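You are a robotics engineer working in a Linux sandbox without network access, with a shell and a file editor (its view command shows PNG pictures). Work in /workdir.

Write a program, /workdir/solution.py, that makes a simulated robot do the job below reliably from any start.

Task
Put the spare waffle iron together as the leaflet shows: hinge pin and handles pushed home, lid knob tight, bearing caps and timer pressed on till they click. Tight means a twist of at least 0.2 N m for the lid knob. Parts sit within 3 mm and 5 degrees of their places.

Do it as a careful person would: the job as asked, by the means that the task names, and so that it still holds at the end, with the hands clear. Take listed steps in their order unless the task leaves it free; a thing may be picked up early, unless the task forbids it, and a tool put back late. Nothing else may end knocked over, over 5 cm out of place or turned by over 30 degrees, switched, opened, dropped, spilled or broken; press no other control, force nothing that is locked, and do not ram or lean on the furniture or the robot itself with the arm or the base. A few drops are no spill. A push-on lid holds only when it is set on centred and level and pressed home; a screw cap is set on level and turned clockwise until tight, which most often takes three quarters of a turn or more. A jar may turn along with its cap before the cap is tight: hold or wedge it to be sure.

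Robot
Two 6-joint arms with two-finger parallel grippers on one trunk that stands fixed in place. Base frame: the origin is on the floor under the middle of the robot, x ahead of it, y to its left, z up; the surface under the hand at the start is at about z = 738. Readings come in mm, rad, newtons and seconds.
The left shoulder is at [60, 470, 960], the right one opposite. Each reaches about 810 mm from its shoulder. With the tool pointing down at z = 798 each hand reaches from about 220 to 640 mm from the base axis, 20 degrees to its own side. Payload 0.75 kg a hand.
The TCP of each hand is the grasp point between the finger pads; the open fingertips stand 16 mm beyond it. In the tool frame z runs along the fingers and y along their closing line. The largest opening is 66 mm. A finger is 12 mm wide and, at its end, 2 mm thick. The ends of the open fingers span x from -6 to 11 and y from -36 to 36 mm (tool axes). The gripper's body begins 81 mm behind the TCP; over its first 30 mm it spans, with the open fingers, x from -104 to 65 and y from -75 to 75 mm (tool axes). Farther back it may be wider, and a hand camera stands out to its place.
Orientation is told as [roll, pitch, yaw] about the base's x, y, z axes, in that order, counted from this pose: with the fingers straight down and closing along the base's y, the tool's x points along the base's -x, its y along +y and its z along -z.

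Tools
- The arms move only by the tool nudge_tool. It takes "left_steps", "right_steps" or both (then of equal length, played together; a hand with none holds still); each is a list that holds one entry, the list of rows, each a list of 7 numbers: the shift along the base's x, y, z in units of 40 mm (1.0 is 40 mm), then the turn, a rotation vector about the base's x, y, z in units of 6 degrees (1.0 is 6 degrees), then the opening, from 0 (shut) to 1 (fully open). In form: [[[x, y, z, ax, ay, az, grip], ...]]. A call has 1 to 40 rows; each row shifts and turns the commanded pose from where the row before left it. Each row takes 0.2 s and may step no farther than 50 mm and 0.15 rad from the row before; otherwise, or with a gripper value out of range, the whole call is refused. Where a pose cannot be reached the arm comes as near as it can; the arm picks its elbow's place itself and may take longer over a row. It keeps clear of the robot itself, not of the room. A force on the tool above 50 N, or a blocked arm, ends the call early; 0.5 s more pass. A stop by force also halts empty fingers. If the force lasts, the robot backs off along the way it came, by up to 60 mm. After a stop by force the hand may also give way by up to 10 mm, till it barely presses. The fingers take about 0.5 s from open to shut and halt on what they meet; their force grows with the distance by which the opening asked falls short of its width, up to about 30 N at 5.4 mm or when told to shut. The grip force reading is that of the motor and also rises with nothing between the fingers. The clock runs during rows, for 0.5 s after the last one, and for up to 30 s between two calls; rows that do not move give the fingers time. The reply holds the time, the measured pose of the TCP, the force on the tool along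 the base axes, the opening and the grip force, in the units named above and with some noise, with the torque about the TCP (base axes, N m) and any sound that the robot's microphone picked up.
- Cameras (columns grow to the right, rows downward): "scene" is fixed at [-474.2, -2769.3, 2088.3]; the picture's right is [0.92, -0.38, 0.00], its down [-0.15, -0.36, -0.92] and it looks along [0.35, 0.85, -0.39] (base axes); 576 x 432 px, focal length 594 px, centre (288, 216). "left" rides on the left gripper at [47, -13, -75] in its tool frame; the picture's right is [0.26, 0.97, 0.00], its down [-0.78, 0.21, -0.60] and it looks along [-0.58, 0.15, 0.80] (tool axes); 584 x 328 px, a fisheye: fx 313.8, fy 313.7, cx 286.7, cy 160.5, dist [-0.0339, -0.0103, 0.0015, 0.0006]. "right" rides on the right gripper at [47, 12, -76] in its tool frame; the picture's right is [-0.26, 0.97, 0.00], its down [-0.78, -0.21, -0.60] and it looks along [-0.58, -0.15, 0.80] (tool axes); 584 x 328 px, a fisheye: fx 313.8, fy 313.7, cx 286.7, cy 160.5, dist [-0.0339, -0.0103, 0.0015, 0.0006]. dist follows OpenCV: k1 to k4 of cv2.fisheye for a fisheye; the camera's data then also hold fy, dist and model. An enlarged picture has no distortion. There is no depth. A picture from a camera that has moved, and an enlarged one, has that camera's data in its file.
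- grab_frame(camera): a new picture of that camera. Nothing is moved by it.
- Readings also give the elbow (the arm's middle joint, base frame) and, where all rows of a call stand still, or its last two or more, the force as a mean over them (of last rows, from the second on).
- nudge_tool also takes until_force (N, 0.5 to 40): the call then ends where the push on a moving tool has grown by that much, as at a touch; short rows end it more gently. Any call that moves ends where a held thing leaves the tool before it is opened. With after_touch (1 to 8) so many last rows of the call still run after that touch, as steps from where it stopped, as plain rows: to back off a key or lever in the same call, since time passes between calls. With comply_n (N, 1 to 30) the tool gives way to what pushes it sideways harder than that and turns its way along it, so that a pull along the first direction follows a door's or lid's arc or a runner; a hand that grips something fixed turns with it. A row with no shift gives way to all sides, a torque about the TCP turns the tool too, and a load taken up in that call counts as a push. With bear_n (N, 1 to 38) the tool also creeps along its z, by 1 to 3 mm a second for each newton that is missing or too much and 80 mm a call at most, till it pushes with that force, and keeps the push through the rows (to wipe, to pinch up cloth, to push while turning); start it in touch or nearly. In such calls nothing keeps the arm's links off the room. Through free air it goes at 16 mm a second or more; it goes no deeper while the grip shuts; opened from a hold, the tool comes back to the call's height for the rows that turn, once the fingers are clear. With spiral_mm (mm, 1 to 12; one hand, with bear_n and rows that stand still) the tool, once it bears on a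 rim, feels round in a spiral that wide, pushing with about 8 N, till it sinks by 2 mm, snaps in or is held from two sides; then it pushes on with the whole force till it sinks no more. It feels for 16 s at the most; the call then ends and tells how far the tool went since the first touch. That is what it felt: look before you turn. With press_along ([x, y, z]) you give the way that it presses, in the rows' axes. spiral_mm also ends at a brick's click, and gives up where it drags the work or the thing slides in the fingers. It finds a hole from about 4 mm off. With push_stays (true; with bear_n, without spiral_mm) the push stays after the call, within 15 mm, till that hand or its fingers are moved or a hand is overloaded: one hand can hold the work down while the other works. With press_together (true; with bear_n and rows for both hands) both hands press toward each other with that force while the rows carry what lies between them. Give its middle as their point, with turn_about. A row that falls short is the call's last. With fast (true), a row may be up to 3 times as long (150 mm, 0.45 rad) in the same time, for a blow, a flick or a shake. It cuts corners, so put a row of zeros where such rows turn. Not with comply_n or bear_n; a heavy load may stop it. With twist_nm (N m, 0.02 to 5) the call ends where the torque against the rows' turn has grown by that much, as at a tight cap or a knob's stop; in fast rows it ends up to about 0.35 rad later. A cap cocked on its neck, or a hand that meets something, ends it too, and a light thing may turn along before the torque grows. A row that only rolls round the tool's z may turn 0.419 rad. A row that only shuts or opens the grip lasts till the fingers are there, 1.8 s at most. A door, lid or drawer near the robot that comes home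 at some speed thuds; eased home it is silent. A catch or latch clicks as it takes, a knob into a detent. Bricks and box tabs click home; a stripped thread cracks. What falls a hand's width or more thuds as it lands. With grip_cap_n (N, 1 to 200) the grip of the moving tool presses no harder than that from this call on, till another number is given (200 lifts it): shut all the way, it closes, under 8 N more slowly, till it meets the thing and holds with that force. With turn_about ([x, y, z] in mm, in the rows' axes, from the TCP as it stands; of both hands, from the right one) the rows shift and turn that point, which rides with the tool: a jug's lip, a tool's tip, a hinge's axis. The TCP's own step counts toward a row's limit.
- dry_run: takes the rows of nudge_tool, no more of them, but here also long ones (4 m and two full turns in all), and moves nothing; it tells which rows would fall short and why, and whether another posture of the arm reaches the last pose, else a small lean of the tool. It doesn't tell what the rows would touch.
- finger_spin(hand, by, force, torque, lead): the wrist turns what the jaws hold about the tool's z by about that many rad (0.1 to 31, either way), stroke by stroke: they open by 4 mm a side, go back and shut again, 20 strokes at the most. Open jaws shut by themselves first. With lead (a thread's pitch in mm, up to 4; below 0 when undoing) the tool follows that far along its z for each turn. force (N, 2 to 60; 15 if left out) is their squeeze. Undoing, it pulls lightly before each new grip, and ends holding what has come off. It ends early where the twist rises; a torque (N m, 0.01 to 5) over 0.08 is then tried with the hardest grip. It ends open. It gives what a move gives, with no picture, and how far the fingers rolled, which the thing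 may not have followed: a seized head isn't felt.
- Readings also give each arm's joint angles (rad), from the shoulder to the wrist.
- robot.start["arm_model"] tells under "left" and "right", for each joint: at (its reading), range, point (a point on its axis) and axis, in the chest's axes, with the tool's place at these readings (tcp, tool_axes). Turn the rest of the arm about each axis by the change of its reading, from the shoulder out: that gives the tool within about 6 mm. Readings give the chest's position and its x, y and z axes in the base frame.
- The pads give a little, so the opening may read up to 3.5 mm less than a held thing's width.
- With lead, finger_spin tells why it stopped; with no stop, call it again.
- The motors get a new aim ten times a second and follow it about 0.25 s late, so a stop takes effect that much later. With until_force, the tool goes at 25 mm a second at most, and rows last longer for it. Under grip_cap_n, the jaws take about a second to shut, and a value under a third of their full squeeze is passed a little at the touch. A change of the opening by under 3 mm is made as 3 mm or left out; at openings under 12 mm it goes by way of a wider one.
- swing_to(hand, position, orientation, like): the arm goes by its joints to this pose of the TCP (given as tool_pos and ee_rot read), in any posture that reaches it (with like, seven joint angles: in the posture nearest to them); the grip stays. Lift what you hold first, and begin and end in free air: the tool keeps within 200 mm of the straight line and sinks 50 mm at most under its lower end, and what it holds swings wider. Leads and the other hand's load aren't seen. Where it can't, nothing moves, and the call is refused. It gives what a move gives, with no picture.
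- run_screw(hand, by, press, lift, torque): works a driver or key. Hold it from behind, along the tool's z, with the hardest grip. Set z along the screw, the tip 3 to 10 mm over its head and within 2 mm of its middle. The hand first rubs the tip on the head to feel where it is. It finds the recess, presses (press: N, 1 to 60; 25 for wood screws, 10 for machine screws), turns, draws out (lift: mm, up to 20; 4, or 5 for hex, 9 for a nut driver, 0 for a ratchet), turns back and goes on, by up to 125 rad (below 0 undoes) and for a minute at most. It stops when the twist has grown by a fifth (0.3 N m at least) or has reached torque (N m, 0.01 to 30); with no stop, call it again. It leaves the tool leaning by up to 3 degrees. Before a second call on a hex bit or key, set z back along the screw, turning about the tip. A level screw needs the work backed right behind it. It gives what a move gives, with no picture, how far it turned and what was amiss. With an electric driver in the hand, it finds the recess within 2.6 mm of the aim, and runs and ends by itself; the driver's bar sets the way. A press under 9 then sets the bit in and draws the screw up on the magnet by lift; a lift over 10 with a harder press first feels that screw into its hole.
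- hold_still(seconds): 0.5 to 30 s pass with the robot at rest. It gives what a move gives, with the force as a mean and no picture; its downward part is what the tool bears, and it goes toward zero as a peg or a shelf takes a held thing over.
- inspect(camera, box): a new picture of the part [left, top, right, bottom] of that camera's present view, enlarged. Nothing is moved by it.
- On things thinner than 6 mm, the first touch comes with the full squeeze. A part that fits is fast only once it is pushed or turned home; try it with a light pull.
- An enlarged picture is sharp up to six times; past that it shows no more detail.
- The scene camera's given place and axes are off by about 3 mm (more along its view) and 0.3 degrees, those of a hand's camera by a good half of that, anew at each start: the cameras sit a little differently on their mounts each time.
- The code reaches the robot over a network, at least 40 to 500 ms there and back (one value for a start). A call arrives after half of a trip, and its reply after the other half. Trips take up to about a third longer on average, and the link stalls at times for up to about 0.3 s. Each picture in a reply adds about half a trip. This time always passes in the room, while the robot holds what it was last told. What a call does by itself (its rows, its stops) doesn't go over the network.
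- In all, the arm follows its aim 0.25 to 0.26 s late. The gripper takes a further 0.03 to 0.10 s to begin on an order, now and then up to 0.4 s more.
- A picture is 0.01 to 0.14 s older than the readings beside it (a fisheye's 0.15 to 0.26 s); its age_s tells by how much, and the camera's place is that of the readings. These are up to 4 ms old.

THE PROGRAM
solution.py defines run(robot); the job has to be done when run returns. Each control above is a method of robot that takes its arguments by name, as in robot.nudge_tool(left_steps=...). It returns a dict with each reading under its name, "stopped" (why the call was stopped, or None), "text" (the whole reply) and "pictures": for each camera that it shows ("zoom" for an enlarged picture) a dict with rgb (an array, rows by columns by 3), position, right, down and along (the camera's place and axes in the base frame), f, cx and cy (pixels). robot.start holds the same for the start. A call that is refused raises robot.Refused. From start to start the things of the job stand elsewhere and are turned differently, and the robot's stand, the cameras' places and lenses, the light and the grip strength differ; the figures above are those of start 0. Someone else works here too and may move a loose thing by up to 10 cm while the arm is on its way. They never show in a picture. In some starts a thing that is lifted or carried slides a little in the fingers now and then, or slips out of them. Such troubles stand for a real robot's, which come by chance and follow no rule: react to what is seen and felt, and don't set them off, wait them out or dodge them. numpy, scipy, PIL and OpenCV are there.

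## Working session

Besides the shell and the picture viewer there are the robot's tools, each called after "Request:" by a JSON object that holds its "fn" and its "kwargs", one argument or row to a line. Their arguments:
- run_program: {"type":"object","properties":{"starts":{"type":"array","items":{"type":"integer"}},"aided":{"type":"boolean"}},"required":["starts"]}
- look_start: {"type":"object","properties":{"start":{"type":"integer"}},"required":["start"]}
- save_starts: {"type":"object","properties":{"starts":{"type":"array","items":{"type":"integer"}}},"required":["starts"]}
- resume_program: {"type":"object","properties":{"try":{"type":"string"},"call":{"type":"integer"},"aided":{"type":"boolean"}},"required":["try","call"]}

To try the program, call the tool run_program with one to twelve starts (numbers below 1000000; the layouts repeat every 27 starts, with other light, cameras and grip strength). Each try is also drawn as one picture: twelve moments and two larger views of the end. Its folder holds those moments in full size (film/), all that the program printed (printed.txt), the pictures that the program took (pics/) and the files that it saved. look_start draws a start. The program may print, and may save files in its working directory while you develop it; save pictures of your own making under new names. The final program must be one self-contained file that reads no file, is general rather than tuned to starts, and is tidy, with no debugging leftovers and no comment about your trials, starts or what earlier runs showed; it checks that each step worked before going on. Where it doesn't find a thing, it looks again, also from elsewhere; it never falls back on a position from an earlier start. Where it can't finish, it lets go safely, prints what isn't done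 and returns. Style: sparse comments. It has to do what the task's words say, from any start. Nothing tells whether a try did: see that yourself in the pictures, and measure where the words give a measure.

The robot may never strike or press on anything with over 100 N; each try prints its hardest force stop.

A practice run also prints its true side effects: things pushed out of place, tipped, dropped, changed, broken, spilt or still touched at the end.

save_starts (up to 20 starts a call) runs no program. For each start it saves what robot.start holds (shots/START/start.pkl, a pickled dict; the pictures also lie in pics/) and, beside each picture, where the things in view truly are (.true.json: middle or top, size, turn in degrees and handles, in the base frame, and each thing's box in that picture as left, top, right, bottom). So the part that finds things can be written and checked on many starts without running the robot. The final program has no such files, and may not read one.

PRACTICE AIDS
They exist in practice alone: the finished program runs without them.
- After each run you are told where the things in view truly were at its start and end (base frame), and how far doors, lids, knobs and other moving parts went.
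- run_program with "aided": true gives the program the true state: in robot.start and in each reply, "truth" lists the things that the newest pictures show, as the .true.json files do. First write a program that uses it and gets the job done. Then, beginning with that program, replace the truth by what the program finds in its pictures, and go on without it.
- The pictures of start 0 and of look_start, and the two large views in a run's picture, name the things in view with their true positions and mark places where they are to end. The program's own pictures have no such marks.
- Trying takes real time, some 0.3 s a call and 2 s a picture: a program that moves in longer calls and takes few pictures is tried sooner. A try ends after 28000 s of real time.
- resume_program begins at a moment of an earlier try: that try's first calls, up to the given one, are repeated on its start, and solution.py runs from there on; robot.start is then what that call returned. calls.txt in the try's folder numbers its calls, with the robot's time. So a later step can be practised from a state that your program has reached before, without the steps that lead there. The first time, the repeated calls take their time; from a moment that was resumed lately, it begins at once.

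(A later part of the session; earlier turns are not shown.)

Request:
{"fn": "run_program", "kwargs": {
  "starts": [46,21,40,73,26,37,67,75,100,54,56,57],
  "aided": true
}}

```text
start 46: the program ran to its end; ended at 2345 s after 1338 calls; force stops 0; side effects: none; picture: runs/055_start46/film.png
truly, at the start (base frame, mm): waffle iron frame middle [680.0, -195.0, 796.0], turned -86.0 degrees; drip pan middle [760.0, -642.0, 760.0], turned -115.0 degrees; bearing block middle [437.0, -152.0, 764.0], turned 159.0 degrees; bearing block middle [476.0, -312.0, 764.0], turned 89.0 degrees; iron housing middle [407.0, 137.0, 769.0], turned -84.0 degrees; eared waffle grid middle [665.0, 93.0, 757.0], turned -88.0 degrees; bossed waffle grid middle [733.0, 333.0, 773.0], turned -69.0 degrees; iron lid middle [480.0, -598.0, 767.0], turned -89.0 degrees; hinge pin middle [645.0, -455.0, 754.0], turned -28.0 degrees; iron handle middle [548.0, -303.0, 754.0], turned -95.0 degrees; iron handle middle [509.0, -215.0, 754.0], turned -153.0 degrees; bearing cap middle [531.0, -126.0, 762.0], turned 4.0 degrees; bearing cap middle [405.0, -277.0, 762.0], turned 162.0 degrees; lid knob middle [486.0, -363.0, 755.0], turned -97.0 degrees; clip-on timer middle [755.0, -457.0, 754.0], turned -169.0 degrees
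truly, at the end (base frame, mm): waffle iron frame middle [423.0, -131.0, 796.0], turned -91.0 degrees; drip pan middle [422.0, -132.0, 778.0], turned -91.0 degrees; bearing block middle [425.0, 19.0, 856.0], turned 89.0 degrees; iron housing middle [423.0, -171.0, 874.0], turned -91.0 degrees; eared waffle grid middle [424.0, -130.0, 866.0], turned -91.0 degrees; iron lid middle [423.0, -192.0, 903.0], turned -90.0 degrees; hinge pin middle [411.0, -14.0, 890.0], turned -90.0 degrees; iron handle middle [421.0, -351.0, 870.0], turned -91.0 degrees; iron handle middle [421.0, -351.0, 901.0], turned -90.0 degrees; bearing cap middle [425.0, 19.0, 866.0], turned -90.0 degrees; lid knob middle [424.0, -129.0, 925.0], turned -100.0 degrees; clip-on timer middle [423.0, -188.0, 925.0], turned -91.0 degrees
truly, parts that move: high chair tray turns from 0 (shut) to 95 (open) degrees: -0 at the start, -0 to -0 on the way, -0 at the end
Trying again: the bossed grid is too far out to be lifted.

start 21: the program ran to its end; ended at 2235 s after 1256 calls; force stops 0; side effects: none; picture: runs/055_start21/film.png
truly, at the start (base frame, mm): waffle iron frame middle [607.0, -197.0, 789.0], turned -96.0 degrees; drip pan middle [664.0, -625.0, 753.0], turned -178.0 degrees; bearing block middle [298.0, -60.0, 757.0], turned 121.0 degrees; bearing block middle [329.0, -298.0, 757.0], turned -100.0 degrees; iron housing middle [412.0, 197.0, 762.0], turned -93.0 degrees; eared waffle grid middle [639.0, 113.0, 750.0], turned -95.0 degrees; bossed waffle grid middle [716.0, 320.0, 766.0], turned 104.0 degrees; iron lid middle [326.0, -590.0, 760.0], turned -98.0 degrees; hinge pin middle [429.0, -105.0, 747.0], turned 15.0 degrees; iron handle middle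 [420.0, -350.0, 747.0], turned -170.0 degrees; iron handle middle [526.0, -467.0, 747.0], turned 164.0 degrees; bearing cap middle [436.0, -207.0, 755.0], turned 80.0 degrees; bearing cap middle [350.0, -167.0, 755.0], turned -69.0 degrees; lid knob middle [263.0, -115.0, 748.0], turned 38.0 degrees; clip-on timer middle [445.0, -281.0, 747.0], turned -84.0 degrees
truly, at the end (base frame, mm): waffle iron frame middle [348.0, -135.0, 789.0], turned -97.0 degrees; drip pan middle [347.0, -134.0, 771.0], turned 83.0 degrees; bearing block middle [330.0, -284.0, 849.0], turned -97.0 degrees; bearing block middle [366.0, 14.0, 849.0], turned -97.0 degrees; iron housing middle [344.0, -175.0, 868.0], turned -97.0 degrees; eared waffle grid middle [348.0, -135.0, 859.0], turned -97.0 degrees; bossed waffle grid middle [349.0, -134.0, 895.0], turned 57.0 degrees; iron lid middle [341.0, -196.0, 896.0], turned -97.0 degrees; hinge pin middle [349.0, -18.0, 883.0], turned -96.0 degrees; iron handle middle [322.0, -354.0, 863.0], turned -97.0 degrees; iron handle middle [322.0, -354.0, 894.0], turned -97.0 degrees; bearing cap middle [330.0, -284.0, 859.0], turned 84.0 degrees; bearing cap middle [366.0, 13.0, 859.0], turned -97.0 degrees; lid knob middle [348.0, -134.0, 918.0], turned 16.0 degrees; clip-on timer middle [341.0, -192.0, 918.0], turned -97.0 degrees
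truly, parts that move: high chair tray turns from 0 (shut) to 95 (open) degrees: -0 at the start, -0 to -0 on the way, -0 at the end
Trying again: the hinge pin has moved.
Trying again: the bossed grid is too far out to be lifted.

start 40: the program ran to its end; ended at 2441 s after 1360 calls; force stops 0; side effects: none; picture: runs/055_start40/film.png
truly, at the start (base frame, mm): waffle iron frame middle [633.0, -177.0, 790.0], turned -85.0 degrees; drip pan middle [763.0, -588.0, 754.0], turned -129.0 degrees; bearing block middle [305.0, -209.0, 758.0], turned -22.0 degrees; bearing block middle [373.0, -333.0, 758.0], turned -60.0 degrees; iron housing middle [369.0, 228.0, 762.0], turned -86.0 degrees; eared waffle grid middle [611.0, 140.0, 750.0], turned -84.0 degrees; bossed waffle grid middle [661.0, 380.0, 767.0], turned -31.0 degrees; iron lid middle [443.0, -563.0, 761.0], turned -82.0 degrees; hinge pin middle [308.0, -316.0, 748.0], turned 160.0 degrees; iron handle middle [406.0, -257.0, 748.0], turned -178.0 degrees; iron handle middle [592.0, -545.0, 748.0], turned 104.0 degrees; bearing cap middle [316.0, -142.0, 756.0], turned 10.0 degrees; bearing cap middle [388.0, -58.0, 756.0], turned 62.0 degrees; lid knob middle [474.0, -69.0, 748.0], turned -22.0 degrees; clip-on timer middle [442.0, -328.0, 748.0], turned 156.0 degrees
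truly, at the end (base frame, mm): waffle iron frame middle [371.0, -129.0, 790.0], turned -86.0 degrees; drip pan middle [370.0, -130.0, 772.0], turned -86.0 degrees; bearing block middle [361.0, 21.0, 850.0], turned -86.0 degrees; iron housing middle [373.0, -169.0, 868.0], turned -86.0 degrees; eared waffle grid middle [371.0, -128.0, 860.0], turned -86.0 degrees; bossed waffle grid middle [371.0, -128.0, 896.0], turned -53.0 degrees; iron lid middle [374.0, -190.0, 897.0], turned -86.0 degrees; hinge pin middle [349.0, -14.0, 883.0], turned -86.0 degrees; iron handle middle [385.0, -349.0, 864.0], turned -86.0 degrees; iron handle middle [384.0, -349.0, 895.0], turned -86.0 degrees; bearing cap middle [361.0, 20.0, 860.0], turned 94.0 degrees; bearing cap middle [380.0, -279.0, 860.0], turned -86.0 degrees; lid knob middle [371.0, -128.0, 919.0], turned 15.0 degrees; clip-on timer middle [374.0, -186.0, 919.0], turned -87.0 degrees
truly, parts that move: high chair tray turns from 0 (shut) to 95 (open) degrees: -0 at the start, -0 to -0 on the way, -0 at the end

start 73: the program ran to its end; ended at 2625 s after 1332 calls; force stops 0; side effects: none; picture: runs/055_start73/film.png
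truly, at the start (base frame, mm): waffle iron frame middle [680.0, -195.0, 796.0], turned -86.0 degrees; drip pan middle [760.0, -642.0, 760.0], turned -115.0 degrees; bearing block middle [437.0, -152.0, 764.0], turned 159.0 degrees; bearing block middle [476.0, -312.0, 764.0], turned 89.0 degrees; iron housing middle [407.0, 137.0, 769.0], turned -84.0 degrees; eared waffle grid middle [665.0, 93.0, 757.0], turned -88.0 degrees; bossed waffle grid middle [733.0, 333.0, 773.0], turned -69.0 degrees; iron lid middle [480.0, -598.0, 767.0], turned -89.0 degrees; hinge pin middle [645.0, -455.0, 754.0], turned -28.0 degrees; iron handle middle [548.0, -303.0, 754.0], turned -95.0 degrees; iron handle middle [509.0, -215.0, 754.0], turned -153.0 degrees; bearing cap middle [531.0, -126.0, 762.0], turned 4.0 degrees; bearing cap middle [405.0, -277.0, 762.0], turned 162.0 degrees; lid knob middle [486.0, -363.0, 755.0], turned -97.0 degrees; clip-on timer middle [755.0, -457.0, 754.0], turned -169.0 degrees
truly, at the end (base frame, mm): waffle iron frame middle [437.0, -135.0, 796.0], turned -86.0 degrees; drip pan middle [436.0, -135.0, 778.0], turned -86.0 degrees; bearing block middle [426.0, 15.0, 856.0], turned 94.0 degrees; iron housing middle [440.0, -174.0, 874.0], turned -86.0 degrees; eared waffle grid middle [437.0, -133.0, 866.0], turned -86.0 degrees; iron lid middle [441.0, -195.0, 903.0], turned -86.0 degrees; hinge pin middle [415.0, -19.0, 890.0], turned -85.0 degrees; iron handle middle [453.0, -354.0, 870.0], turned -86.0 degrees; iron handle middle [454.0, -353.0, 901.0], turned -86.0 degrees; bearing cap middle [425.0, 15.0, 866.0], turned -85.0 degrees; lid knob middle [436.0, -132.0, 925.0], turned -157.0 degrees; clip-on timer middle [441.0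, -191.0, 925.0], turned -86.0 degrees
truly, parts that move: high chair tray turns from 0 (shut) to 95 (open) degrees: -0 at the start, -0 to -0 on the way, -0 at the end
Trying again: the eared grid slipped out.
Trying again: the eared grid has moved.
Trying again: the bossed grid is too far out to be lifted.

start 26: the program ran to its end; ended at 2363 s after 1222 calls; force stops 0; side effects: none; picture: runs/055_start26/film.png
truly, at the start (base frame, mm): waffle iron frame middle [639.0, -233.0, 795.0], turned -90.0 degrees; drip pan middle [706.0, -733.0, 759.0], turned -134.0 degrees; bearing block middle [479.0, -287.0, 763.0], turned -92.0 degrees; bearing block middle [469.0, -169.0, 763.0], turned -13.0 degrees; iron housing middle [399.0, 173.0, 767.0], turned -90.0 degrees; eared waffle grid middle [644.0, 44.0, 755.0], turned -91.0 degrees; bossed waffle grid middle [716.0, 267.0, 771.0], turned -88.0 degrees; iron lid middle [398.0, -610.0, 766.0], turned -88.0 degrees; hinge pin middle [365.0, -285.0, 753.0], turned -26.0 degrees; iron handle middle [551.0, -477.0, 753.0], turned -69.0 degrees; iron handle middle [691.0, -496.0, 753.0], turned -54.0 degrees; bearing cap middle [408.0, -146.0, 761.0], turned 93.0 degrees; bearing cap middle [384.0, -92.0, 761.0], turned -97.0 degrees; lid knob middle [331.0, -370.0, 753.0], turned -118.0 degrees; clip-on timer middle [429.0, -379.0, 753.0], turned 14.0 degrees
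truly, at the end (base frame, mm): waffle iron frame middle [398.0, -122.0, 795.0], turned -93.0 degrees; drip pan middle [398.0, -122.0, 777.0], turned -93.0 degrees; iron housing middle [396.0, -162.0, 873.0], turned -93.0 degrees; eared waffle grid middle [398.0, -121.0, 865.0], turned -93.0 degrees; bossed waffle grid middle [399.0, -121.0, 900.0], turned -116.0 degrees; iron lid middle [395.0, -183.0, 901.0], turned -93.0 degrees; hinge pin middle [392.0, -5.0, 888.0], turned -93.0 degrees; iron handle middle [385.0, -342.0, 868.0], turned -93.0 degrees; iron handle middle [387.0, -342.0, 900.0], turned -93.0 degrees; bearing cap middle [389.0, -272.0, 865.0], turned 87.0 degrees; bearing cap middle [406.0, 27.0, 865.0], turned -93.0 degrees; lid knob middle [399.0, -121.0, 924.0], turned -95.0 degrees; clip-on timer middle [395.0, -179.0, 923.0], turned -93.0 degrees
truly, parts that move: high chair tray turns from 0 (shut) to 95 (open) degrees: -0 at the start, -0 to -0 on the way, -0 at the end
Trying again: the lid knob has moved.
Trying again: the bossed grid is too far out to be lifted.

start 37: the program ran to its end; ended at 2470 s after 1288 calls; force stops 0; side effects: none; picture: runs/055_start37/film.png
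truly, at the start (base frame, mm): waffle iron frame middle [622.0, -116.0, 789.0], turned -88.0 degrees; drip pan middle [774.0, -517.0, 753.0], turned 148.0 degrees; bearing block middle [470.0, -53.0, 757.0], turned 140.0 degrees; bearing block middle [434.0, -305.0, 757.0], turned 9.0 degrees; iron housing middle [382.0, 286.0, 762.0], turned -93.0 degrees; eared waffle grid middle [629.0, 202.0, 750.0], turned -88.0 degrees; bossed waffle grid middle [672.0, 433.0, 766.0], turned 49.0 degrees; iron lid middle [403.0, -538.0, 760.0], turned -89.0 degrees; hinge pin middle [323.0, -221.0, 747.0], turned -42.0 degrees; iron handle middle [453.0, -241.0, 747.0], turned -151.0 degrees; iron handle middle [548.0, -366.0, 747.0], turned 121.0 degrees; bearing cap middle [337.0, -303.0, 755.0], turned -121.0 degrees; bearing cap middle [409.0, -48.0, 755.0], turned -20.0 degrees; lid knob middle [315.0, -43.0, 748.0], turned 18.0 degrees; clip-on timer middle [459.0, -153.0, 747.0], turned -95.0 degrees
truly, at the end (base frame, mm): waffle iron frame middle [391.0, -129.0, 789.0], turned -89.0 degrees; drip pan middle [390.0, -129.0, 771.0], turned 91.0 degrees; bearing block middle [389.0, 21.0, 849.0], turned 91.0 degrees; iron housing middle [391.0, -169.0, 868.0], turned -90.0 degrees; eared waffle grid middle [390.0, -128.0, 860.0], turned -90.0 degrees; bossed waffle grid middle [390.0, -128.0, 895.0], turned 16.0 degrees; iron lid middle [392.0, -190.0, 896.0], turned -90.0 degrees; hinge pin middle [377.0, -12.0, 883.0], turned -89.0 degrees; iron handle middle [393.0, -350.0, 863.0], turned -90.0 degrees; iron handle middle [393.0, -349.0, 895.0], turned -89.0 degrees; bearing cap middle [392.0, -279.0, 860.0], turned -89.0 degrees; bearing cap middle [389.0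, 21.0, 860.0], turned 90.0 degrees; lid knob middle [390.0, -128.0, 918.0], turned 49.0 degrees; clip-on timer middle [392.0, -186.0, 918.0], turned -90.0 degrees
truly, parts that move: high chair tray turns from 0 (shut) to 95 (open) degrees: -0 at the start, -0 to -0 on the way, -0 at the end
Trying again: the frame is not where it was.

start 67: the program ran to its end; ended at 2382 s after 1388 calls; force stops 0; side effects: none; picture: runs/055_start67/film.png
truly, at the start (base frame, mm): waffle iron frame middle [633.0, -177.0, 790.0], turned -85.0 degrees; drip pan middle [763.0, -588.0, 754.0], turned -129.0 degrees; bearing block middle [305.0, -209.0, 758.0], turned -22.0 degrees; bearing block middle [373.0, -333.0, 758.0], turned -60.0 degrees; iron housing middle [369.0, 228.0, 762.0], turned -86.0 degrees; eared waffle grid middle [611.0, 140.0, 750.0], turned -84.0 degrees; bossed waffle grid middle [661.0, 380.0, 767.0], turned -31.0 degrees; iron lid middle [443.0, -563.0, 761.0], turned -82.0 degrees; hinge pin middle [308.0, -316.0, 748.0], turned 160.0 degrees; iron handle middle [406.0, -257.0, 748.0], turned -178.0 degrees; iron handle middle [592.0, -545.0, 748.0], turned 104.0 degrees; bearing cap middle [316.0, -142.0, 756.0], turned 10.0 degrees; bearing cap middle [388.0, -58.0, 756.0], turned 62.0 degrees; lid knob middle [474.0, -69.0, 748.0], turned -22.0 degrees; clip-on timer middle [442.0, -328.0, 748.0], turned 156.0 degrees
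truly, at the end (base frame, mm): waffle iron frame middle [385.0, -124.0, 790.0], turned -79.0 degrees; drip pan middle [386.0, -123.0, 772.0], turned -79.0 degrees; bearing block middle [357.0, 24.0, 850.0], turned -79.0 degrees; iron housing middle [393.0, -163.0, 868.0], turned -79.0 degrees; eared waffle grid middle [385.0, -122.0, 860.0], turned -79.0 degrees; bossed waffle grid middle [385.0, -122.0, 896.0], turned -62.0 degrees; iron lid middle [397.0, -183.0, 897.0], turned -79.0 degrees; hinge pin middle [350.0, -11.0, 883.0], turned -79.0 degrees; iron handle middle [427.0, -339.0, 895.0], turned -79.0 degrees; bearing cap middle [357.0, 24.0, 860.0], turned -79.0 degrees; lid knob middle [385.0, -122.0, 919.0], turned 45.0 degrees; clip-on timer middle [396.0, -179.0, 919.0], turned -79.0 degrees
truly, parts that move: high chair tray turns from 0 (shut) to 95 (open) degrees: -0 at the start, -0 to -0 on the way, -0 at the end
Trying again: the bearing block is not where it was.
Trying again: the hands do not both get at the eared grid.
Trying again: the right hand does not reach.

start 75: the program ran to its end; ended at 2223 s after 1221 calls; force stops 0; side effects: none; picture: runs/055_start75/film.png
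truly, at the start (base frame, mm): waffle iron frame middle [607.0, -197.0, 789.0], turned -97.0 degrees; drip pan middle [664.0, -625.0, 753.0], turned -178.0 degrees; bearing block middle [298.0, -60.0, 757.0], turned 121.0 degrees; bearing block middle [329.0, -298.0, 757.0], turned -100.0 degrees; iron housing middle [413.0, 197.0, 762.0], turned -93.0 degrees; eared waffle grid middle [639.0, 113.0, 750.0], turned -95.0 degrees; bossed waffle grid middle [716.0, 320.0, 766.0], turned 104.0 degrees; iron lid middle [326.0, -591.0, 760.0], turned -98.0 degrees; hinge pin middle [429.0, -105.0, 747.0], turned 15.0 degrees; iron handle middle [419.0, -351.0, 747.0], turned -170.0 degrees; iron handle middle [525.0, -467.0, 747.0], turned 164.0 degrees; bearing cap middle [436.0, -207.0, 755.0], turned 80.0 degrees; bearing cap middle [350.0, -167.0, 755.0], turned -69.0 degrees; lid knob middle [263.0, -115.0, 748.0], turned 38.0 degrees; clip-on timer middle [445.0, -281.0, 747.0], turned -84.0 degrees
truly, at the end (base frame, mm): waffle iron frame middle [345.0, -136.0, 789.0], turned -96.0 degrees; drip pan middle [346.0, -137.0, 771.0], turned 83.0 degrees; bearing block middle [362.0, 13.0, 849.0], turned 84.0 degrees; bearing block middle [328.0, -285.0, 849.0], turned 84.0 degrees; iron housing middle [341.0, -176.0, 868.0], turned -96.0 degrees; eared waffle grid middle [345.0, -135.0, 860.0], turned -96.0 degrees; bossed waffle grid middle [345.0, -134.0, 895.0], turned 58.0 degrees; iron lid middle [339.0, -197.0, 896.0], turned -96.0 degrees; hinge pin middle [345.0, -19.0, 883.0], turned -96.0 degrees; iron handle middle [321.0, -354.0, 894.0], turned -97.0 degrees; iron handle middle [321.0, -355.0, 863.0], turned -96.0 degrees; bearing cap middle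 [328.0, -286.0, 859.0], turned 83.0 degrees; bearing cap middle [362.0, 13.0, 859.0], turned 84.0 degrees; lid knob middle [345.0, -134.0, 918.0], turned 1.0 degrees; clip-on timer middle [340.0, -192.0, 918.0], turned -97.0 degrees
truly, parts that move: high chair tray turns from 0 (shut) to 95 (open) degrees: -0 at the start, -0 to -0 on the way, -0 at the end
Trying again: the bossed grid is too far out to be lifted.

start 100: the program ran to its end; ended at 2962 s after 1470 calls; force stops 1, the hardest at 50 N; side effects: none; picture: runs/055_start100/film.png
truly, at the start (base frame, mm): waffle iron frame middle [680.0, -195.0, 796.0], turned -86.0 degrees; drip pan middle [760.0, -642.0, 760.0], turned -115.0 degrees; bearing block middle [437.0, -152.0, 764.0], turned 159.0 degrees; bearing block middle [476.0, -312.0, 764.0], turned 89.0 degrees; iron housing middle [407.0, 137.0, 769.0], turned -84.0 degrees; eared waffle grid middle [665.0, 93.0, 757.0], turned -88.0 degrees; bossed waffle grid middle [733.0, 333.0, 773.0], turned -69.0 degrees; iron lid middle [480.0, -598.0, 767.0], turned -89.0 degrees; hinge pin middle [645.0, -455.0, 754.0], turned -28.0 degrees; iron handle middle [548.0, -303.0, 754.0], turned -95.0 degrees; iron handle middle [509.0, -215.0, 754.0], turned -153.0 degrees; bearing cap middle [531.0, -126.0, 762.0], turned 4.0 degrees; bearing cap middle [405.0, -277.0, 762.0], turned 162.0 degrees; lid knob middle [486.0, -363.0, 755.0], turned -97.0 degrees; clip-on timer middle [755.0, -457.0, 754.0], turned -169.0 degrees
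truly, at the end (base frame, mm): waffle iron frame middle [428.0, -135.0, 796.0], turned -88.0 degrees; drip pan middle [427.0, -136.0, 778.0], turned -88.0 degrees; bearing block middle [422.0, 15.0, 856.0], turned 92.0 degrees; iron housing middle [430.0, -176.0, 874.0], turned -88.0 degrees; eared waffle grid middle [427.0, -135.0, 866.0], turned -87.0 degrees; iron lid middle [430.0, -197.0, 903.0], turned -88.0 degrees; hinge pin middle [410.0, -20.0, 890.0], turned -87.0 degrees; iron handle middle [437.0, -356.0, 870.0], turned -88.0 degrees; iron handle middle [437.0, -355.0, 901.0], turned -87.0 degrees; bearing cap middle [422.0, 15.0, 866.0], turned -87.0 degrees; bearing cap middle [434.0, -285.0, 866.0], turned -88.0 degrees; lid knob middle [427.0, -135.0, 925.0], turned -97.0 degrees; clip-on timer middle [430.0, -193.0, 925.0], turned -88.0 degrees
truly, parts that move: high chair tray turns from 0 (shut) to 95 (open) degrees: -0 at the start, -0 to -0 on the way, -0 at the end
Trying again: the drip pan is not where it was.
Trying again: the bossed grid is too far out to be lifted.
Trying again: the timer does not sit in its place.
Trying again: the timer does not sit in its place.

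start 54: the program ran to its end; ended at 3078 s after 1568 calls; force stops 1, the hardest at 66 N; side effects: none; picture: runs/055_start54/film.png
truly, at the start (base frame, mm): waffle iron frame middle [591.0, -114.0, 790.0], turned -84.0 degrees; drip pan middle [762.0, -538.0, 754.0], turned -130.0 degrees; bearing block middle [337.0, -168.0, 758.0], turned -98.0 degrees; bearing block middle [457.0, -283.0, 758.0], turned 61.0 degrees; iron housing middle [337.0, 285.0, 762.0], turned 95.0 degrees; eared waffle grid middle [585.0, 185.0, 750.0], turned -87.0 degrees; bossed waffle grid middle [655.0, 441.0, 767.0], turned -12.0 degrees; iron lid middle [451.0, -560.0, 761.0], turned -77.0 degrees; hinge pin middle [332.0, -308.0, 748.0], turned -157.0 degrees; iron handle middle [393.0, -88.0, 748.0], turned -22.0 degrees; iron handle middle [699.0, -331.0, 748.0], turned -7.0 degrees; bearing cap middle [373.0, 3.0, 756.0], turned -58.0 degrees; bearing cap middle [272.0, -40.0, 756.0], turned 150.0 degrees; lid knob middle [310.0, -113.0, 748.0], turned -140.0 degrees; clip-on timer middle [423.0, -191.0, 748.0], turned -64.0 degrees
truly, at the end (base frame, mm): waffle iron frame middle [393.0, -141.0, 790.0], turned -87.0 degrees; drip pan middle [393.0, -140.0, 772.0], turned -87.0 degrees; iron housing middle [395.0, -182.0, 868.0], turned -87.0 degrees; eared waffle grid middle [393.0, -141.0, 860.0], turned -87.0 degrees; bossed waffle grid middle [392.0, -141.0, 895.0], turned -118.0 degrees; iron lid middle [397.0, -204.0, 896.0], turned -87.0 degrees; hinge pin middle [495.0, -442.0, 783.0], turned -32.0 degrees; iron handle middle [403.0, -362.0, 863.0], turned -88.0 degrees; iron handle middle [699.0, -331.0, 748.0], turned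 -7.0 degrees; bearing cap middle [400.0, -290.0, 860.0], turned -87.0 degrees; bearing cap middle [385.0, 9.0, 860.0], turned 93.0 degrees; lid knob middle [365.0, -721.0, 748.0], turned 111.0 degrees; clip-on timer middle [423.0, -697.0, 748.0], turned 125.0 degrees
truly, parts that move: high chair tray turns from 0 (shut) to 95 (open) degrees: -0 at the start, -0 to -0 on the way, -0 at the end
Trying again: the hinge pin is not where it was.
Trying again: the lid is not seen against its seat.
Trying again: the hinge pin is not where it was.
Trying again: the hinge pin is not seen against its seat.
Trying again: no hand gets at the hinge pin.
Trying again: no hand gets at the hinge pin.
Trying again: the fingers missed the hinge pin.

start 56: the program ran to its end; ended at 2214 s after 1229 calls; force stops 1, the hardest at 50 N; side effects: none; picture: runs/055_start56/film.png
truly, at the start (base frame, mm): waffle iron frame middle [586.0, -157.0, 796.0], turned -91.0 degrees; drip pan middle [635.0, -626.0, 760.0], turned -34.0 degrees; bearing block middle [375.0, -37.0, 764.0], turned -154.0 degrees; bearing block middle [265.0, -93.0, 764.0], turned 77.0 degrees; iron housing middle [377.0, 255.0, 768.0], turned -89.0 degrees; eared waffle grid middle [610.0, 142.0, 756.0], turned -91.0 degrees; bossed waffle grid middle [697.0, 367.0, 773.0], turned -17.0 degrees; iron lid middle [370.0, -579.0, 767.0], turned -95.0 degrees; hinge pin middle [408.0, -232.0, 754.0], turned -179.0 degrees; iron handle middle [656.0, -404.0, 754.0], turned -153.0 degrees; iron handle middle [540.0, -387.0, 754.0], turned 31.0 degrees; bearing cap middle [436.0, -104.0, 762.0], turned -120.0 degrees; bearing cap middle [309.0, -152.0, 762.0], turned 5.0 degrees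; lid knob middle [301.0, -216.0, 754.0], turned -180.0 degrees; clip-on timer middle [343.0, -273.0, 754.0], turned -162.0 degrees
truly, at the end (base frame, mm): waffle iron frame middle [365.0, -134.0, 796.0], turned -92.0 degrees; drip pan middle [365.0, -134.0, 778.0], turned 88.0 degrees; bearing block middle [369.0, 16.0, 856.0], turned 88.0 degrees; bearing block middle [360.0, -284.0, 856.0], turned -92.0 degrees; iron housing middle [364.0, -175.0, 874.0], turned -92.0 degrees; eared waffle grid middle [365.0, -133.0, 866.0], turned -91.0 degrees; bossed waffle grid middle [365.0, -132.0, 901.0], turned -76.0 degrees; iron lid middle [363.0, -195.0, 902.0], turned -91.0 degrees; hinge pin middle [355.0, -17.0, 889.0], turned -91.0 degrees; iron handle middle [359.0, -354.0, 901.0], turned -92.0 degrees; iron handle middle [359.0, -355.0, 869.0], turned -92.0 degrees; bearing cap middle [360.0, -284.0, 866.0], turned -92.0 degrees; bearing cap middle [369.0, 16.0, 866.0], turned -92.0 degrees; lid knob middle [365.0, -132.0, 925.0], turned 140.0 degrees; clip-on timer middle [363.0, -191.0, 924.0], turned -92.0 degrees
truly, parts that move: high chair tray turns from 0 (shut) to 95 (open) degrees: -0 at the start, -0 to -0 on the way, -0 at the end
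Trying again: the hands do not both get at the housing.
Trying again: the bossed grid is too far out to be lifted.

start 57: the program ran to its end; ended at 2757 s after 1294 calls; force stops 0; side effects: none; picture: runs/055_start57/film.png
truly, at the start (base frame, mm): waffle iron frame middle [618.0, -188.0, 800.0], turned -90.0 degrees; drip pan middle [723.0, -656.0, 764.0], turned -155.0 degrees; bearing block middle [316.0, -112.0, 768.0], turned -37.0 degrees; bearing block middle [393.0, -385.0, 768.0], turned 3.0 degrees; iron housing middle [408.0, 216.0, 773.0], turned -91.0 degrees; eared waffle grid middle [636.0, 100.0, 761.0], turned -90.0 degrees; bossed waffle grid middle [674.0, 314.0, 777.0], turned 77.0 degrees; iron lid middle [388.0, -639.0, 771.0], turned -92.0 degrees; hinge pin middle [348.0, -264.0, 758.0], turned -71.0 degrees; iron handle middle [473.0, -294.0, 758.0], turned -78.0 degrees; iron handle middle [649.0, -466.0, 758.0], turned -37.0 degrees; bearing cap middle [447.0, -36.0, 766.0], turned -110.0 degrees; bearing cap middle [318.0, -356.0, 766.0], turned -24.0 degrees; lid knob middle [384.0, -97.0, 759.0], turned 172.0 degrees; clip-on timer middle [446.0, -193.0, 758.0], turned -122.0 degrees
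truly, at the end (base frame, mm): waffle iron frame middle [392.0, -136.0, 800.0], turned -92.0 degrees; drip pan middle [392.0, -136.0, 782.0], turned -91.0 degrees; bearing block middle [398.0, 14.0, 860.0], turned 88.0 degrees; iron housing middle [391.0, -176.0, 879.0], turned -92.0 degrees; eared waffle grid middle [392.0, -135.0, 871.0], turned -93.0 degrees; bossed waffle grid middle [392.0, -135.0, 906.0], turned 31.0 degrees; iron lid middle [391.0, -197.0, 907.0], turned -92.0 degrees; hinge pin middle [382.0, -19.0, 894.0], turned -92.0 degrees; iron handle middle [385.0, -356.0, 874.0], turned -92.0 degrees; iron handle middle [386.0, -356.0, 906.0], turned -92.0 degrees; bearing cap middle [397.0, 14.0, 871.0], turned -91.0 degrees; bearing cap middle [387.0, -286.0, 871.0], turned 88.0 degrees; lid knob middle [392.0, -135.0, 929.0], turned 144.0 degrees; clip-on timer middle [391.0, -193.0, 929.0], turned -92.0 degrees
truly, parts that move: high chair tray turns from 0 (shut) to 95 (open) degrees: -0 at the start, -0 to -0 on the way, -0 at the end
```

```bash
cd /workdir; cat tmp/sum.sh; for s in 54 100 56 67 37; do echo "== $s"; grep -n "TROUBLE\|STOP\|stopped" runs/055_start$s/out.txt | cut -c1-220; done; grep -c "drip pan .*GOOD" runs/055_*/out.txt
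```

```text
for d in /workdir/runs/$1_*; do echo "== $(basename $d) $(awk '/^#### attempt/{s=$3} /heard/{match($0,/heard.: .[a-z, ]*/); printf "%s:%s ", substr(s,6), substr($0,RSTART+9,RLENGTH-9)}' $d/out.txt)"; grep -E "^(TROUBLE|LOST|FAILED|TRUTH|ROLLED|Traceback)" $d/out.txt | sed "s/Trouble('//;s/')//;s/<lambda> //;s/do_step //" | cut -c1-150; done
== 54
171:TROUBLE c112 Trouble('the hinge pin is not where it was') | prepare park shift_to take take reach_for sight
996:TROUBLE c867 Trouble('the lid is not seen against its seat') | <lambda> do_step fit_lid install line_up study
1129:TROUBLE c954 Trouble('the hinge pin is not where it was') | <lambda> do_step fit_pin plug_in install fetch take take reach_for sight
1170:   !! call 979 nudge_tool {'stopped': 'stopped in row 5 (right hand): the force on the tool passed its limit at 66 N (the readings are from after the stop); the commanded pose is now the measured one'}
1215:TROUBLE c1009 Trouble('the hinge pin is not seen against its seat') | <lambda> do_step fit_pin plug_in install line_up study
1467:TROUBLE c1184 Trouble('no hand gets at the hinge pin') | <lambda> do_step fit_pin plug_in install fetch relay shift_to draw_nearer handiest
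1477:TROUBLE c1186 Trouble('no hand gets at the hinge pin') | <lambda> do_step fit_pin plug_in install fetch relay shift_to draw_nearer handiest
1964:TROUBLE c1551 Trouble('the fingers missed the hinge pin') | <lambda> do_step fit_pin plug_in install fetch relay shift_to take take grasp
1979:TROUBLE c1566 Trouble('the fingers missed the hinge pin') | <lambda> do_step fit_pin plug_in install fetch relay shift_to take take grasp
== 100
367:TROUBLE c321 Trouble('the drip pan is not where it was') | <lambda> do_step fit_pan lay_on install fetch relay shift_to take take reach_for sight
989:TROUBLE c842 Trouble('the bossed grid is too far out to be lifted') | <lambda> do_step fit_bossed reach_across take take lift slide_nearer
1329:   !! call 1104 nudge_tool {'stopped': 'stopped in row 34 (right hand): the torque grew by the amount asked; the commanded pose is now the measured one'}
1431:TROUBLE c1167 Trouble('the timer does not sit in its place') | <lambda> do_step fit_clip insist
1551:TROUBLE c1211 Trouble('the timer does not sit in its place') | <lambda> do_step fit_clip insist
1655:   !! call 1268 nudge_tool {'stopped': 'stopped in row 2 (right hand): the force on the tool passed its limit at 50 N (the readings are from after the stop); the commanded pose is now the measured one', 'heard': 'sn
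== 56
516:TROUBLE c473 Trouble('the hands do not both get at the housing') | <lambda> do_step fit_housing bring_by_both
829:   !! call 747 nudge_tool {'stopped': 'stopped in row 1 (left hand): the force on the tool passed its limit at 50 N (the readings are from after the stop); the commanded pose is now the measured one'}
895:TROUBLE c805 Trouble('the bossed grid is too far out to be lifted') | <lambda> do_step fit_bossed reach_across take take lift slide_nearer
1227:   !! call 1040 nudge_tool {'stopped': 'stopped in row 35 (right hand): the torque grew by the amount asked; the commanded pose is now the measured one'}
== 67
188:TROUBLE c127 Trouble('the bearing block is not where it was') | prepare park shift_to take take reach_for sight
940:TROUBLE c838 Trouble('the hands do not both get at the eared grid') | <lambda> do_step fit_eared bring_by_both
1194:TROUBLE c1022 Trouble('the right hand does not reach') | <lambda> do_step fit_pin plug_in install fetch take take reach_for glide
1433:   !! call 1195 nudge_tool {'stopped': 'stopped in row 36 (right hand): the torque grew by the amount asked; the commanded pose is now the measured one'}
== 37
349:TROUBLE c299 Trouble('the frame is not where it was') | prepare bring_frame pull_frame reach_for sight
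1299:   !! call 1077 nudge_tool {'stopped': 'stopped in row 36 (right hand): the torque grew by the amount asked; the commanded pose is now the measured one'}
runs/055_start100/out.txt:4
runs/055_start21/out.txt:1
runs/055_start26/out.txt:2
runs/055_start37/out.txt:1
runs/055_start40/out.txt:2
runs/055_start46/out.txt:2
runs/055_start54/out.txt:1
runs/055_start56/out.txt:1
runs/055_start57/out.txt:2
runs/055_start67/out.txt:2
runs/055_start73/out.txt:2
runs/055_start75/out.txt:1
```

```bash
cd /workdir && cat src/l_fit.py
```

```text
# ---------------------------------------------------------------- bringing a part to its seat

class Seat:
    """Where a part belongs on its base; it goes in along way for depth mm, of which the hand leaves short."""

    def __init__(self, kind, base, local, depth, way=-EZ, mouth=(0, 0, 0), short=0.0, over=28):
        self.kind, self.base, self.local, self.depth, self.short = kind, base, local, depth, short
        self.local_way, self.mouth, self.over, self.part = way, vec(*mouth), over, None

    def way(self):
        return self.base.pose()[:3, :3] @ self.local_way

    def across(self, angle):
        return rot(angle * self.way()) @ self.base.pose()[:3, :3] @ np.roll(self.local_way, 1)

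    def pose(self, out=0.0):
        return shifted(self.base.pose() @ self.local, -out * self.way())

    def spot(self):
        return apply(self.pose(self.depth), self.mouth)

    def tool(self, out=0.0):
        """The pose of the tool that holds the part so far out."""
        return self.pose(out) @ inv(self.part.local)

    def out(self):
        return (self.pose() - self.part.pose())[:3, 3] @ self.way()

    def aside(self, point=(0, 0, 0)):
        off = apply(self.part.pose(), point) - apply(self.pose(), point)
        return off - (off @ self.way()) * self.way()

    def turned(self):
        D = inv(self.pose()) @ self.part.pose()
        yaw = wrap(yaw_of(D), 2 * np.pi / self.kind.turns) if self.kind.turns else 0
        return np.hypot(np.arccos(min(1.0, D[2, 2])), yaw) / DEG

    def holds(self, out, aside=4.0, turned=9.0):
        return self.out() < out and np.linalg.norm(self.aside(self.kind.centre)) < aside and self.turned() < turned


class Fitter(Workplace):
    def plan(self, seat, arms, grips):
        places = [(0, T) for T in alike(seat.kind, seat.pose(seat.short))]
        return self.choose(arms, seat.part, grips, places, -(seat.depth - seat.short + 30) * seat.way())

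    def relay(self, seat, arms, grips):
        """Lays a part down where a hand can take it straight to its seat."""
        part = seat.part
        yaw = yaw_of(inv(self.axes) @ seat.pose())
        rests = [flat(0, 0, 0, yaw + a * DEG) for a in ((0, -25, 25, -50, 50) if part.kind.turns else (0,))]
        giver = min(SIDE, key=lambda hand: outreach(hand, part.pose()))
        rate = lambda T: (abs(outreach(arms[0].hand, T) - 450) / 100 + max(0, outreach(giver, T) - 640) / 20
                          + np.linalg.norm((T - part.pose())[:2, 3]) / 400)
        places = sorted(((rate(T) - min(spare, 20) / 40, T) for spare, T in self.spots(part, rests, 25)),
                        key=lambda p: p[0])
        good = []
        for cost, T in places[:600:15]:
            if plan := self.as_if(part, T, lambda: self.plan(seat, arms, grips)):
                good += [(cost + plan[0], B) for B in alike(part.kind, T)[::1 if part.kind.turns else 4]]
        self.shift_to(part, self.arms, good)

    def fetch(self, seat, arms, grips=None):
        self.stand_up(seat.part)
        grips = grips or every_grip(seat.kind)
        plan = self.plan(seat, arms, grips)
        if plan is None or plan[0] > 2.5:
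            self.relay(seat, arms, grips)
            plan = self.plan(seat, arms, grips)
        if plan is None:
            raise Trouble(f"no way to bring the {seat.kind.name} to its seat")
        _, arm, grip, place = plan
        seat.local = inv(seat.base.pose()) @ shifted(place, seat.short * seat.way())
        self.take(arm, seat.part, grip)
        return arm

    def watch(self, eye, spot):
        """Brings a free hand to where its camera shows a spot."""
        arm = self.other(eye)
        if eye.watched is not None and np.linalg.norm(eye.watched - spot) < 30:
            return True
        around_spot = spot + 14 * np.vstack([np.eye(3), -np.eye(3)])
        screens = [(hand_shape(arm.width), inv(arm.pose()))] + [
            (p.shape, inv(p.pose())) for p in self.parts if p is not arm.held]
        for distances in ((230, 290), (360, 440), (540,)):
            rated = []
            for far in distances:
                for k, T in enumerate(self.viewpoints(eye, spot, far, (32, 22, 45))[:40:2]):
                    at = (T @ eye.eye.local)[:3, 3]
                    hidden = np.any([s.hides(apply(B, around_spot + 12 * unit(at - spot)), apply(B, at))
                                     for s, B in screens], axis=0)
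                    rated.append((hidden.mean() + 0.02 * k + far / 600, T))
            if self.go_to_any(eye, [T for _, T in sorted(rated, key=lambda r: r[0])]):
                eye.watched = spot
                return True
        return False

    def study(self, arm, seat, sway=0.5):
        """Measures the held part against the work, with both cameras."""
        part = arm.held
        self.doubt_hold(arm, sway * arm.hold.sway)
        seen = work_seen = False
        for view in self.pictures((arm, self.other(arm)), (seat.spot() + part.centre()) / 2, part.kind.field):
            seen |= bool(self.measure(view, part) if seen and part.kind in SMALL else self.measure_held(view, arm))
            work_seen |= self.measure_work(view)
        if not (seen and work_seen):
            raise Trouble(f"the {part.kind.name} is not seen against its seat")

    def look_over(self, arm, part):
        poses = self.viewpoints(arm, part.centre(), 190 + part.shape.size, (55, 40, 70))
        return self.go_to_any(arm, poses[self.belief.dice.randint(8):] + poses)

    def review(self, seat):
        """Measures a part that has been let go against the rest of the work, if need be from other places."""
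        part, seen = seat.part, False
        arms = sorted(self.arms, key=lambda a: gap(a.pose(), part.pose())[0])
        self.unsettle()
        for eyes in (arms, arms[:1], arms[1:]):
            if eyes is arms or self.look_over(eyes[0], part):
                for view in self.pictures(eyes, part.centre(), part.kind.field):
                    self.measure_work(view, part)
                    seen |= bool(self.measure(view, part) if seen else self.search(
                        view, [part], lambda k: part.loosen(spread(1, 1, 1, 0.8, 0.8, 0.8) * k * k)))
            if seen:
                return self.report(seat)
        raise self.lose(part)

    def find_work(self):
        for arm in self.arms[::-1] * 2:
            self.unsettle(2)
            if self.look_over(arm, self.frame) and self.measure_work(self.picture(arm), leeways=(3, 8, 20, 40)):
                return
            self.rest(arm)
        raise Trouble("the frame is not seen")

    def line_up(self, arm, seat):
        at = lambda out: seat.tool(seat.depth + out)
        self.make_way(arm, at(seat.over))
        self.watch(self.other(arm), seat.spot())
        self.study(arm, seat, 1.0)
        if gap(arm.pose(), at(seat.over))[0] > 18:
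            self.make_way(arm, at(seat.over))
        self.glide(arm, at(9), 5)
        self.settle(arm, lambda: at(7), 1.0, 3)
        self.study(arm, seat)
        self.glide(arm, at(4), 3)
        arm.touching = seat.base

    def enter(self, arm, seat):
        """Finds the mouth of the seat, if need be in hops around where it is seen."""
        for k in range(14):
            at = lambda out: shifted(seat.tool(seat.depth + out), 0.75 * np.sqrt(k) * seat.across(2.4 * k))
            if k:
                self.relax(arm)
                self.glide(arm, at(4), 2)
                if k % 4 == 1:
                    self.unsettle()
                    self.study(arm, seat, 1.5)
                self.settle(arm, lambda: at(3), 0.6, 2)
            if self.advance(arm, lambda: at(-6), seat.way(), 2.0, near=1.5, step=3.0) < 2.5:
                return True
        return False

    def wiggle(self, arm, seat):
        """Frees a part that has jammed on its way in."""
        T, pivot = seat.tool(seat.out() - 2), seat.spot() + seat.way() * (seat.depth - seat.out()) / 2
        sides = [seat.across(a) * min(1, a / 2, 2 * np.pi - a / 2) for a in np.arange(1, 25) * np.pi / 6]
        self.play(arm, [pose(pivot, rot(2 * DEG * d)) @ shifted(T, 1.5 * d - pivot) for d in sides], 2 * seat.way())

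    def slide_in(self, arm, seat, most_jams=3):
        """Pushes on gently, in stages, as the frame slides on the table under a few newtons."""
        jams, push = 0, 5.0 if seat.local_way[2] else 2.8
        while True:
            aim = seat.short if seat.out() < seat.short + 28 else seat.out() - 20
            self.advance(arm, lambda: seat.tool(aim), seat.way(), push, 0 if aim else 2.0, step=3.5)
            self.unsettle()
            self.study(arm, seat, 1.5)
            self.report(seat)
            if seat.out() < seat.short + (2.0 if seat.local_way[2] else 1.0):
                return True
            if seat.out() > aim + 3 * (aim > seat.short):
                jams += 1
                if jams > most_jams:
                    return False
                self.wiggle(arm, seat)

    def true_up(self, arm, seat, within, point=(0, 0, 0)):
        """Shifts a part that rests loosely on its seat to the middle of it."""
        arm.borne /= 3
        for _ in range(3):
            self.relax(arm)
            self.study(arm, seat, 1.0)
            self.report(seat)
            off = seat.aside(point)
            if np.linalg.norm(off) < within:
                break
            goal = shifted(arm.pose(), -off)
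            self.advance(arm, lambda: goal, -unit(off), 3.0, near=0.4, step=1.5)
            self.unsettle(0.5)

    def back_out(self, arm, seat):
        self.relax(arm)
        arm.borne = seat.kind.weight
        self.glide(arm, shifted(arm.pose(), (seat.out() - seat.depth - 15) * seat.way()), 3)
        arm.touching = None
        self.unsettle(3)

    def release(self, arm, seat):
        out = 0 if seat.local_way[2] else seat.out()
        aside = seat.aside() @ seat.base.pose()[:3, :3] * (arm.touching is None)
        local = shifted(seat.local, aside - out * seat.local_way)
        seat.part.fitted = True
        self.let_go(arm, seat.base, local, spread(*1.5 + 2 * np.abs(seat.local_way), 2, 2, 2))
        self.review(seat)

    def install(self, seat, arms, go_in, grips=None):
        """Fetches the part, brings it in by go_in(arm) and lets go of it."""
        if seat.part.fitted:
            return self.review(seat)
        arm = self.fetch(seat, arms, grips)
        try:
            for _ in range(3):
                self.line_up(arm, seat)
                if go_in(arm):
                    return self.release(arm, seat)
                self.back_out(arm, seat)
            raise Trouble(f"the {seat.kind.name} does not go in")
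        except Trouble:
            if arm.held and arm.touching and arm.has_hold():
                self.back_out(arm, seat)
            raise

    def sits(self, seat, *limits):
        """Whether a part is within some limits of its seat; a near miss is measured again from other places."""
        for arm in sorted(self.arms, key=lambda arm: outreach(arm.hand, seat.pose())):
            near_miss = not seat.holds(*limits) and seat.holds(*(limit + 3 for limit in limits))
            if near_miss and self.look_over(arm, seat.part):
                seat.part.loosen(spread(1, 1, 1, 0.8, 0.8, 0.8))
                self.review(seat)
        return seat.holds(*limits)

    def report(self, seat):
        pass

    def press(self, arms, seat, presses, force):
        """Presses a part down with the fingertips till it clicks."""
        arm, grip = self.handiest(arms, seat.part, presses)
        clicks = self.clicks
        self.reach_for(arm, seat.part, grip)
        if self.clicks == clicks:
            self.advance(arm, lambda: seat.pose() @ grip.T, -EZ, force, force)
        self.relax(arm)
        self.draw_back(arm, grip.opening)
        seat.part.put(seat.base, seat.local, spread(0.6, 0.6, 1.0, 2, 2, 1))

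    def holds_fast(self, seat):
        """Tries a part with a light pull."""
        arm, grip = self.handiest(self.arms, seat.part, every_grip(seat.kind))
        self.reach_for(arm, seat.part, grip)
        self.set_grip(arm, 0)
        goal, pops = shifted(arm.pose(), 5 * EZ), self.pops
        short = self.advance(arm, lambda: goal, EZ, 1.0, step=2.0)
        self.relax(arm)
        self.draw_back(arm, grip.opening)
        return short > 2.5 and self.pops == pops

    def poke(self, arm, seat, face):
        """Pushes a part to its stop with the tips of the shut fingers."""
        _, grip = self.handiest([arm], seat.part, pokes_at(face - 5 * seat.local_way, seat.local_way))
        self.reach_for(arm, seat.part, grip)
        self.advance(arm, lambda: seat.pose(-7) @ grip.T, seat.way(), 2.8, step=3.0)
        self.relax(arm)
        self.glide(arm, shifted(arm.pose(), -8 * seat.way()), 4)
        self.draw_back(arm, 0)
        seat.part.put(seat.base, seat.local, spread(*0.8 + 3 * np.abs(seat.local_way), 2, 2, 2))
        self.review(seat)
```

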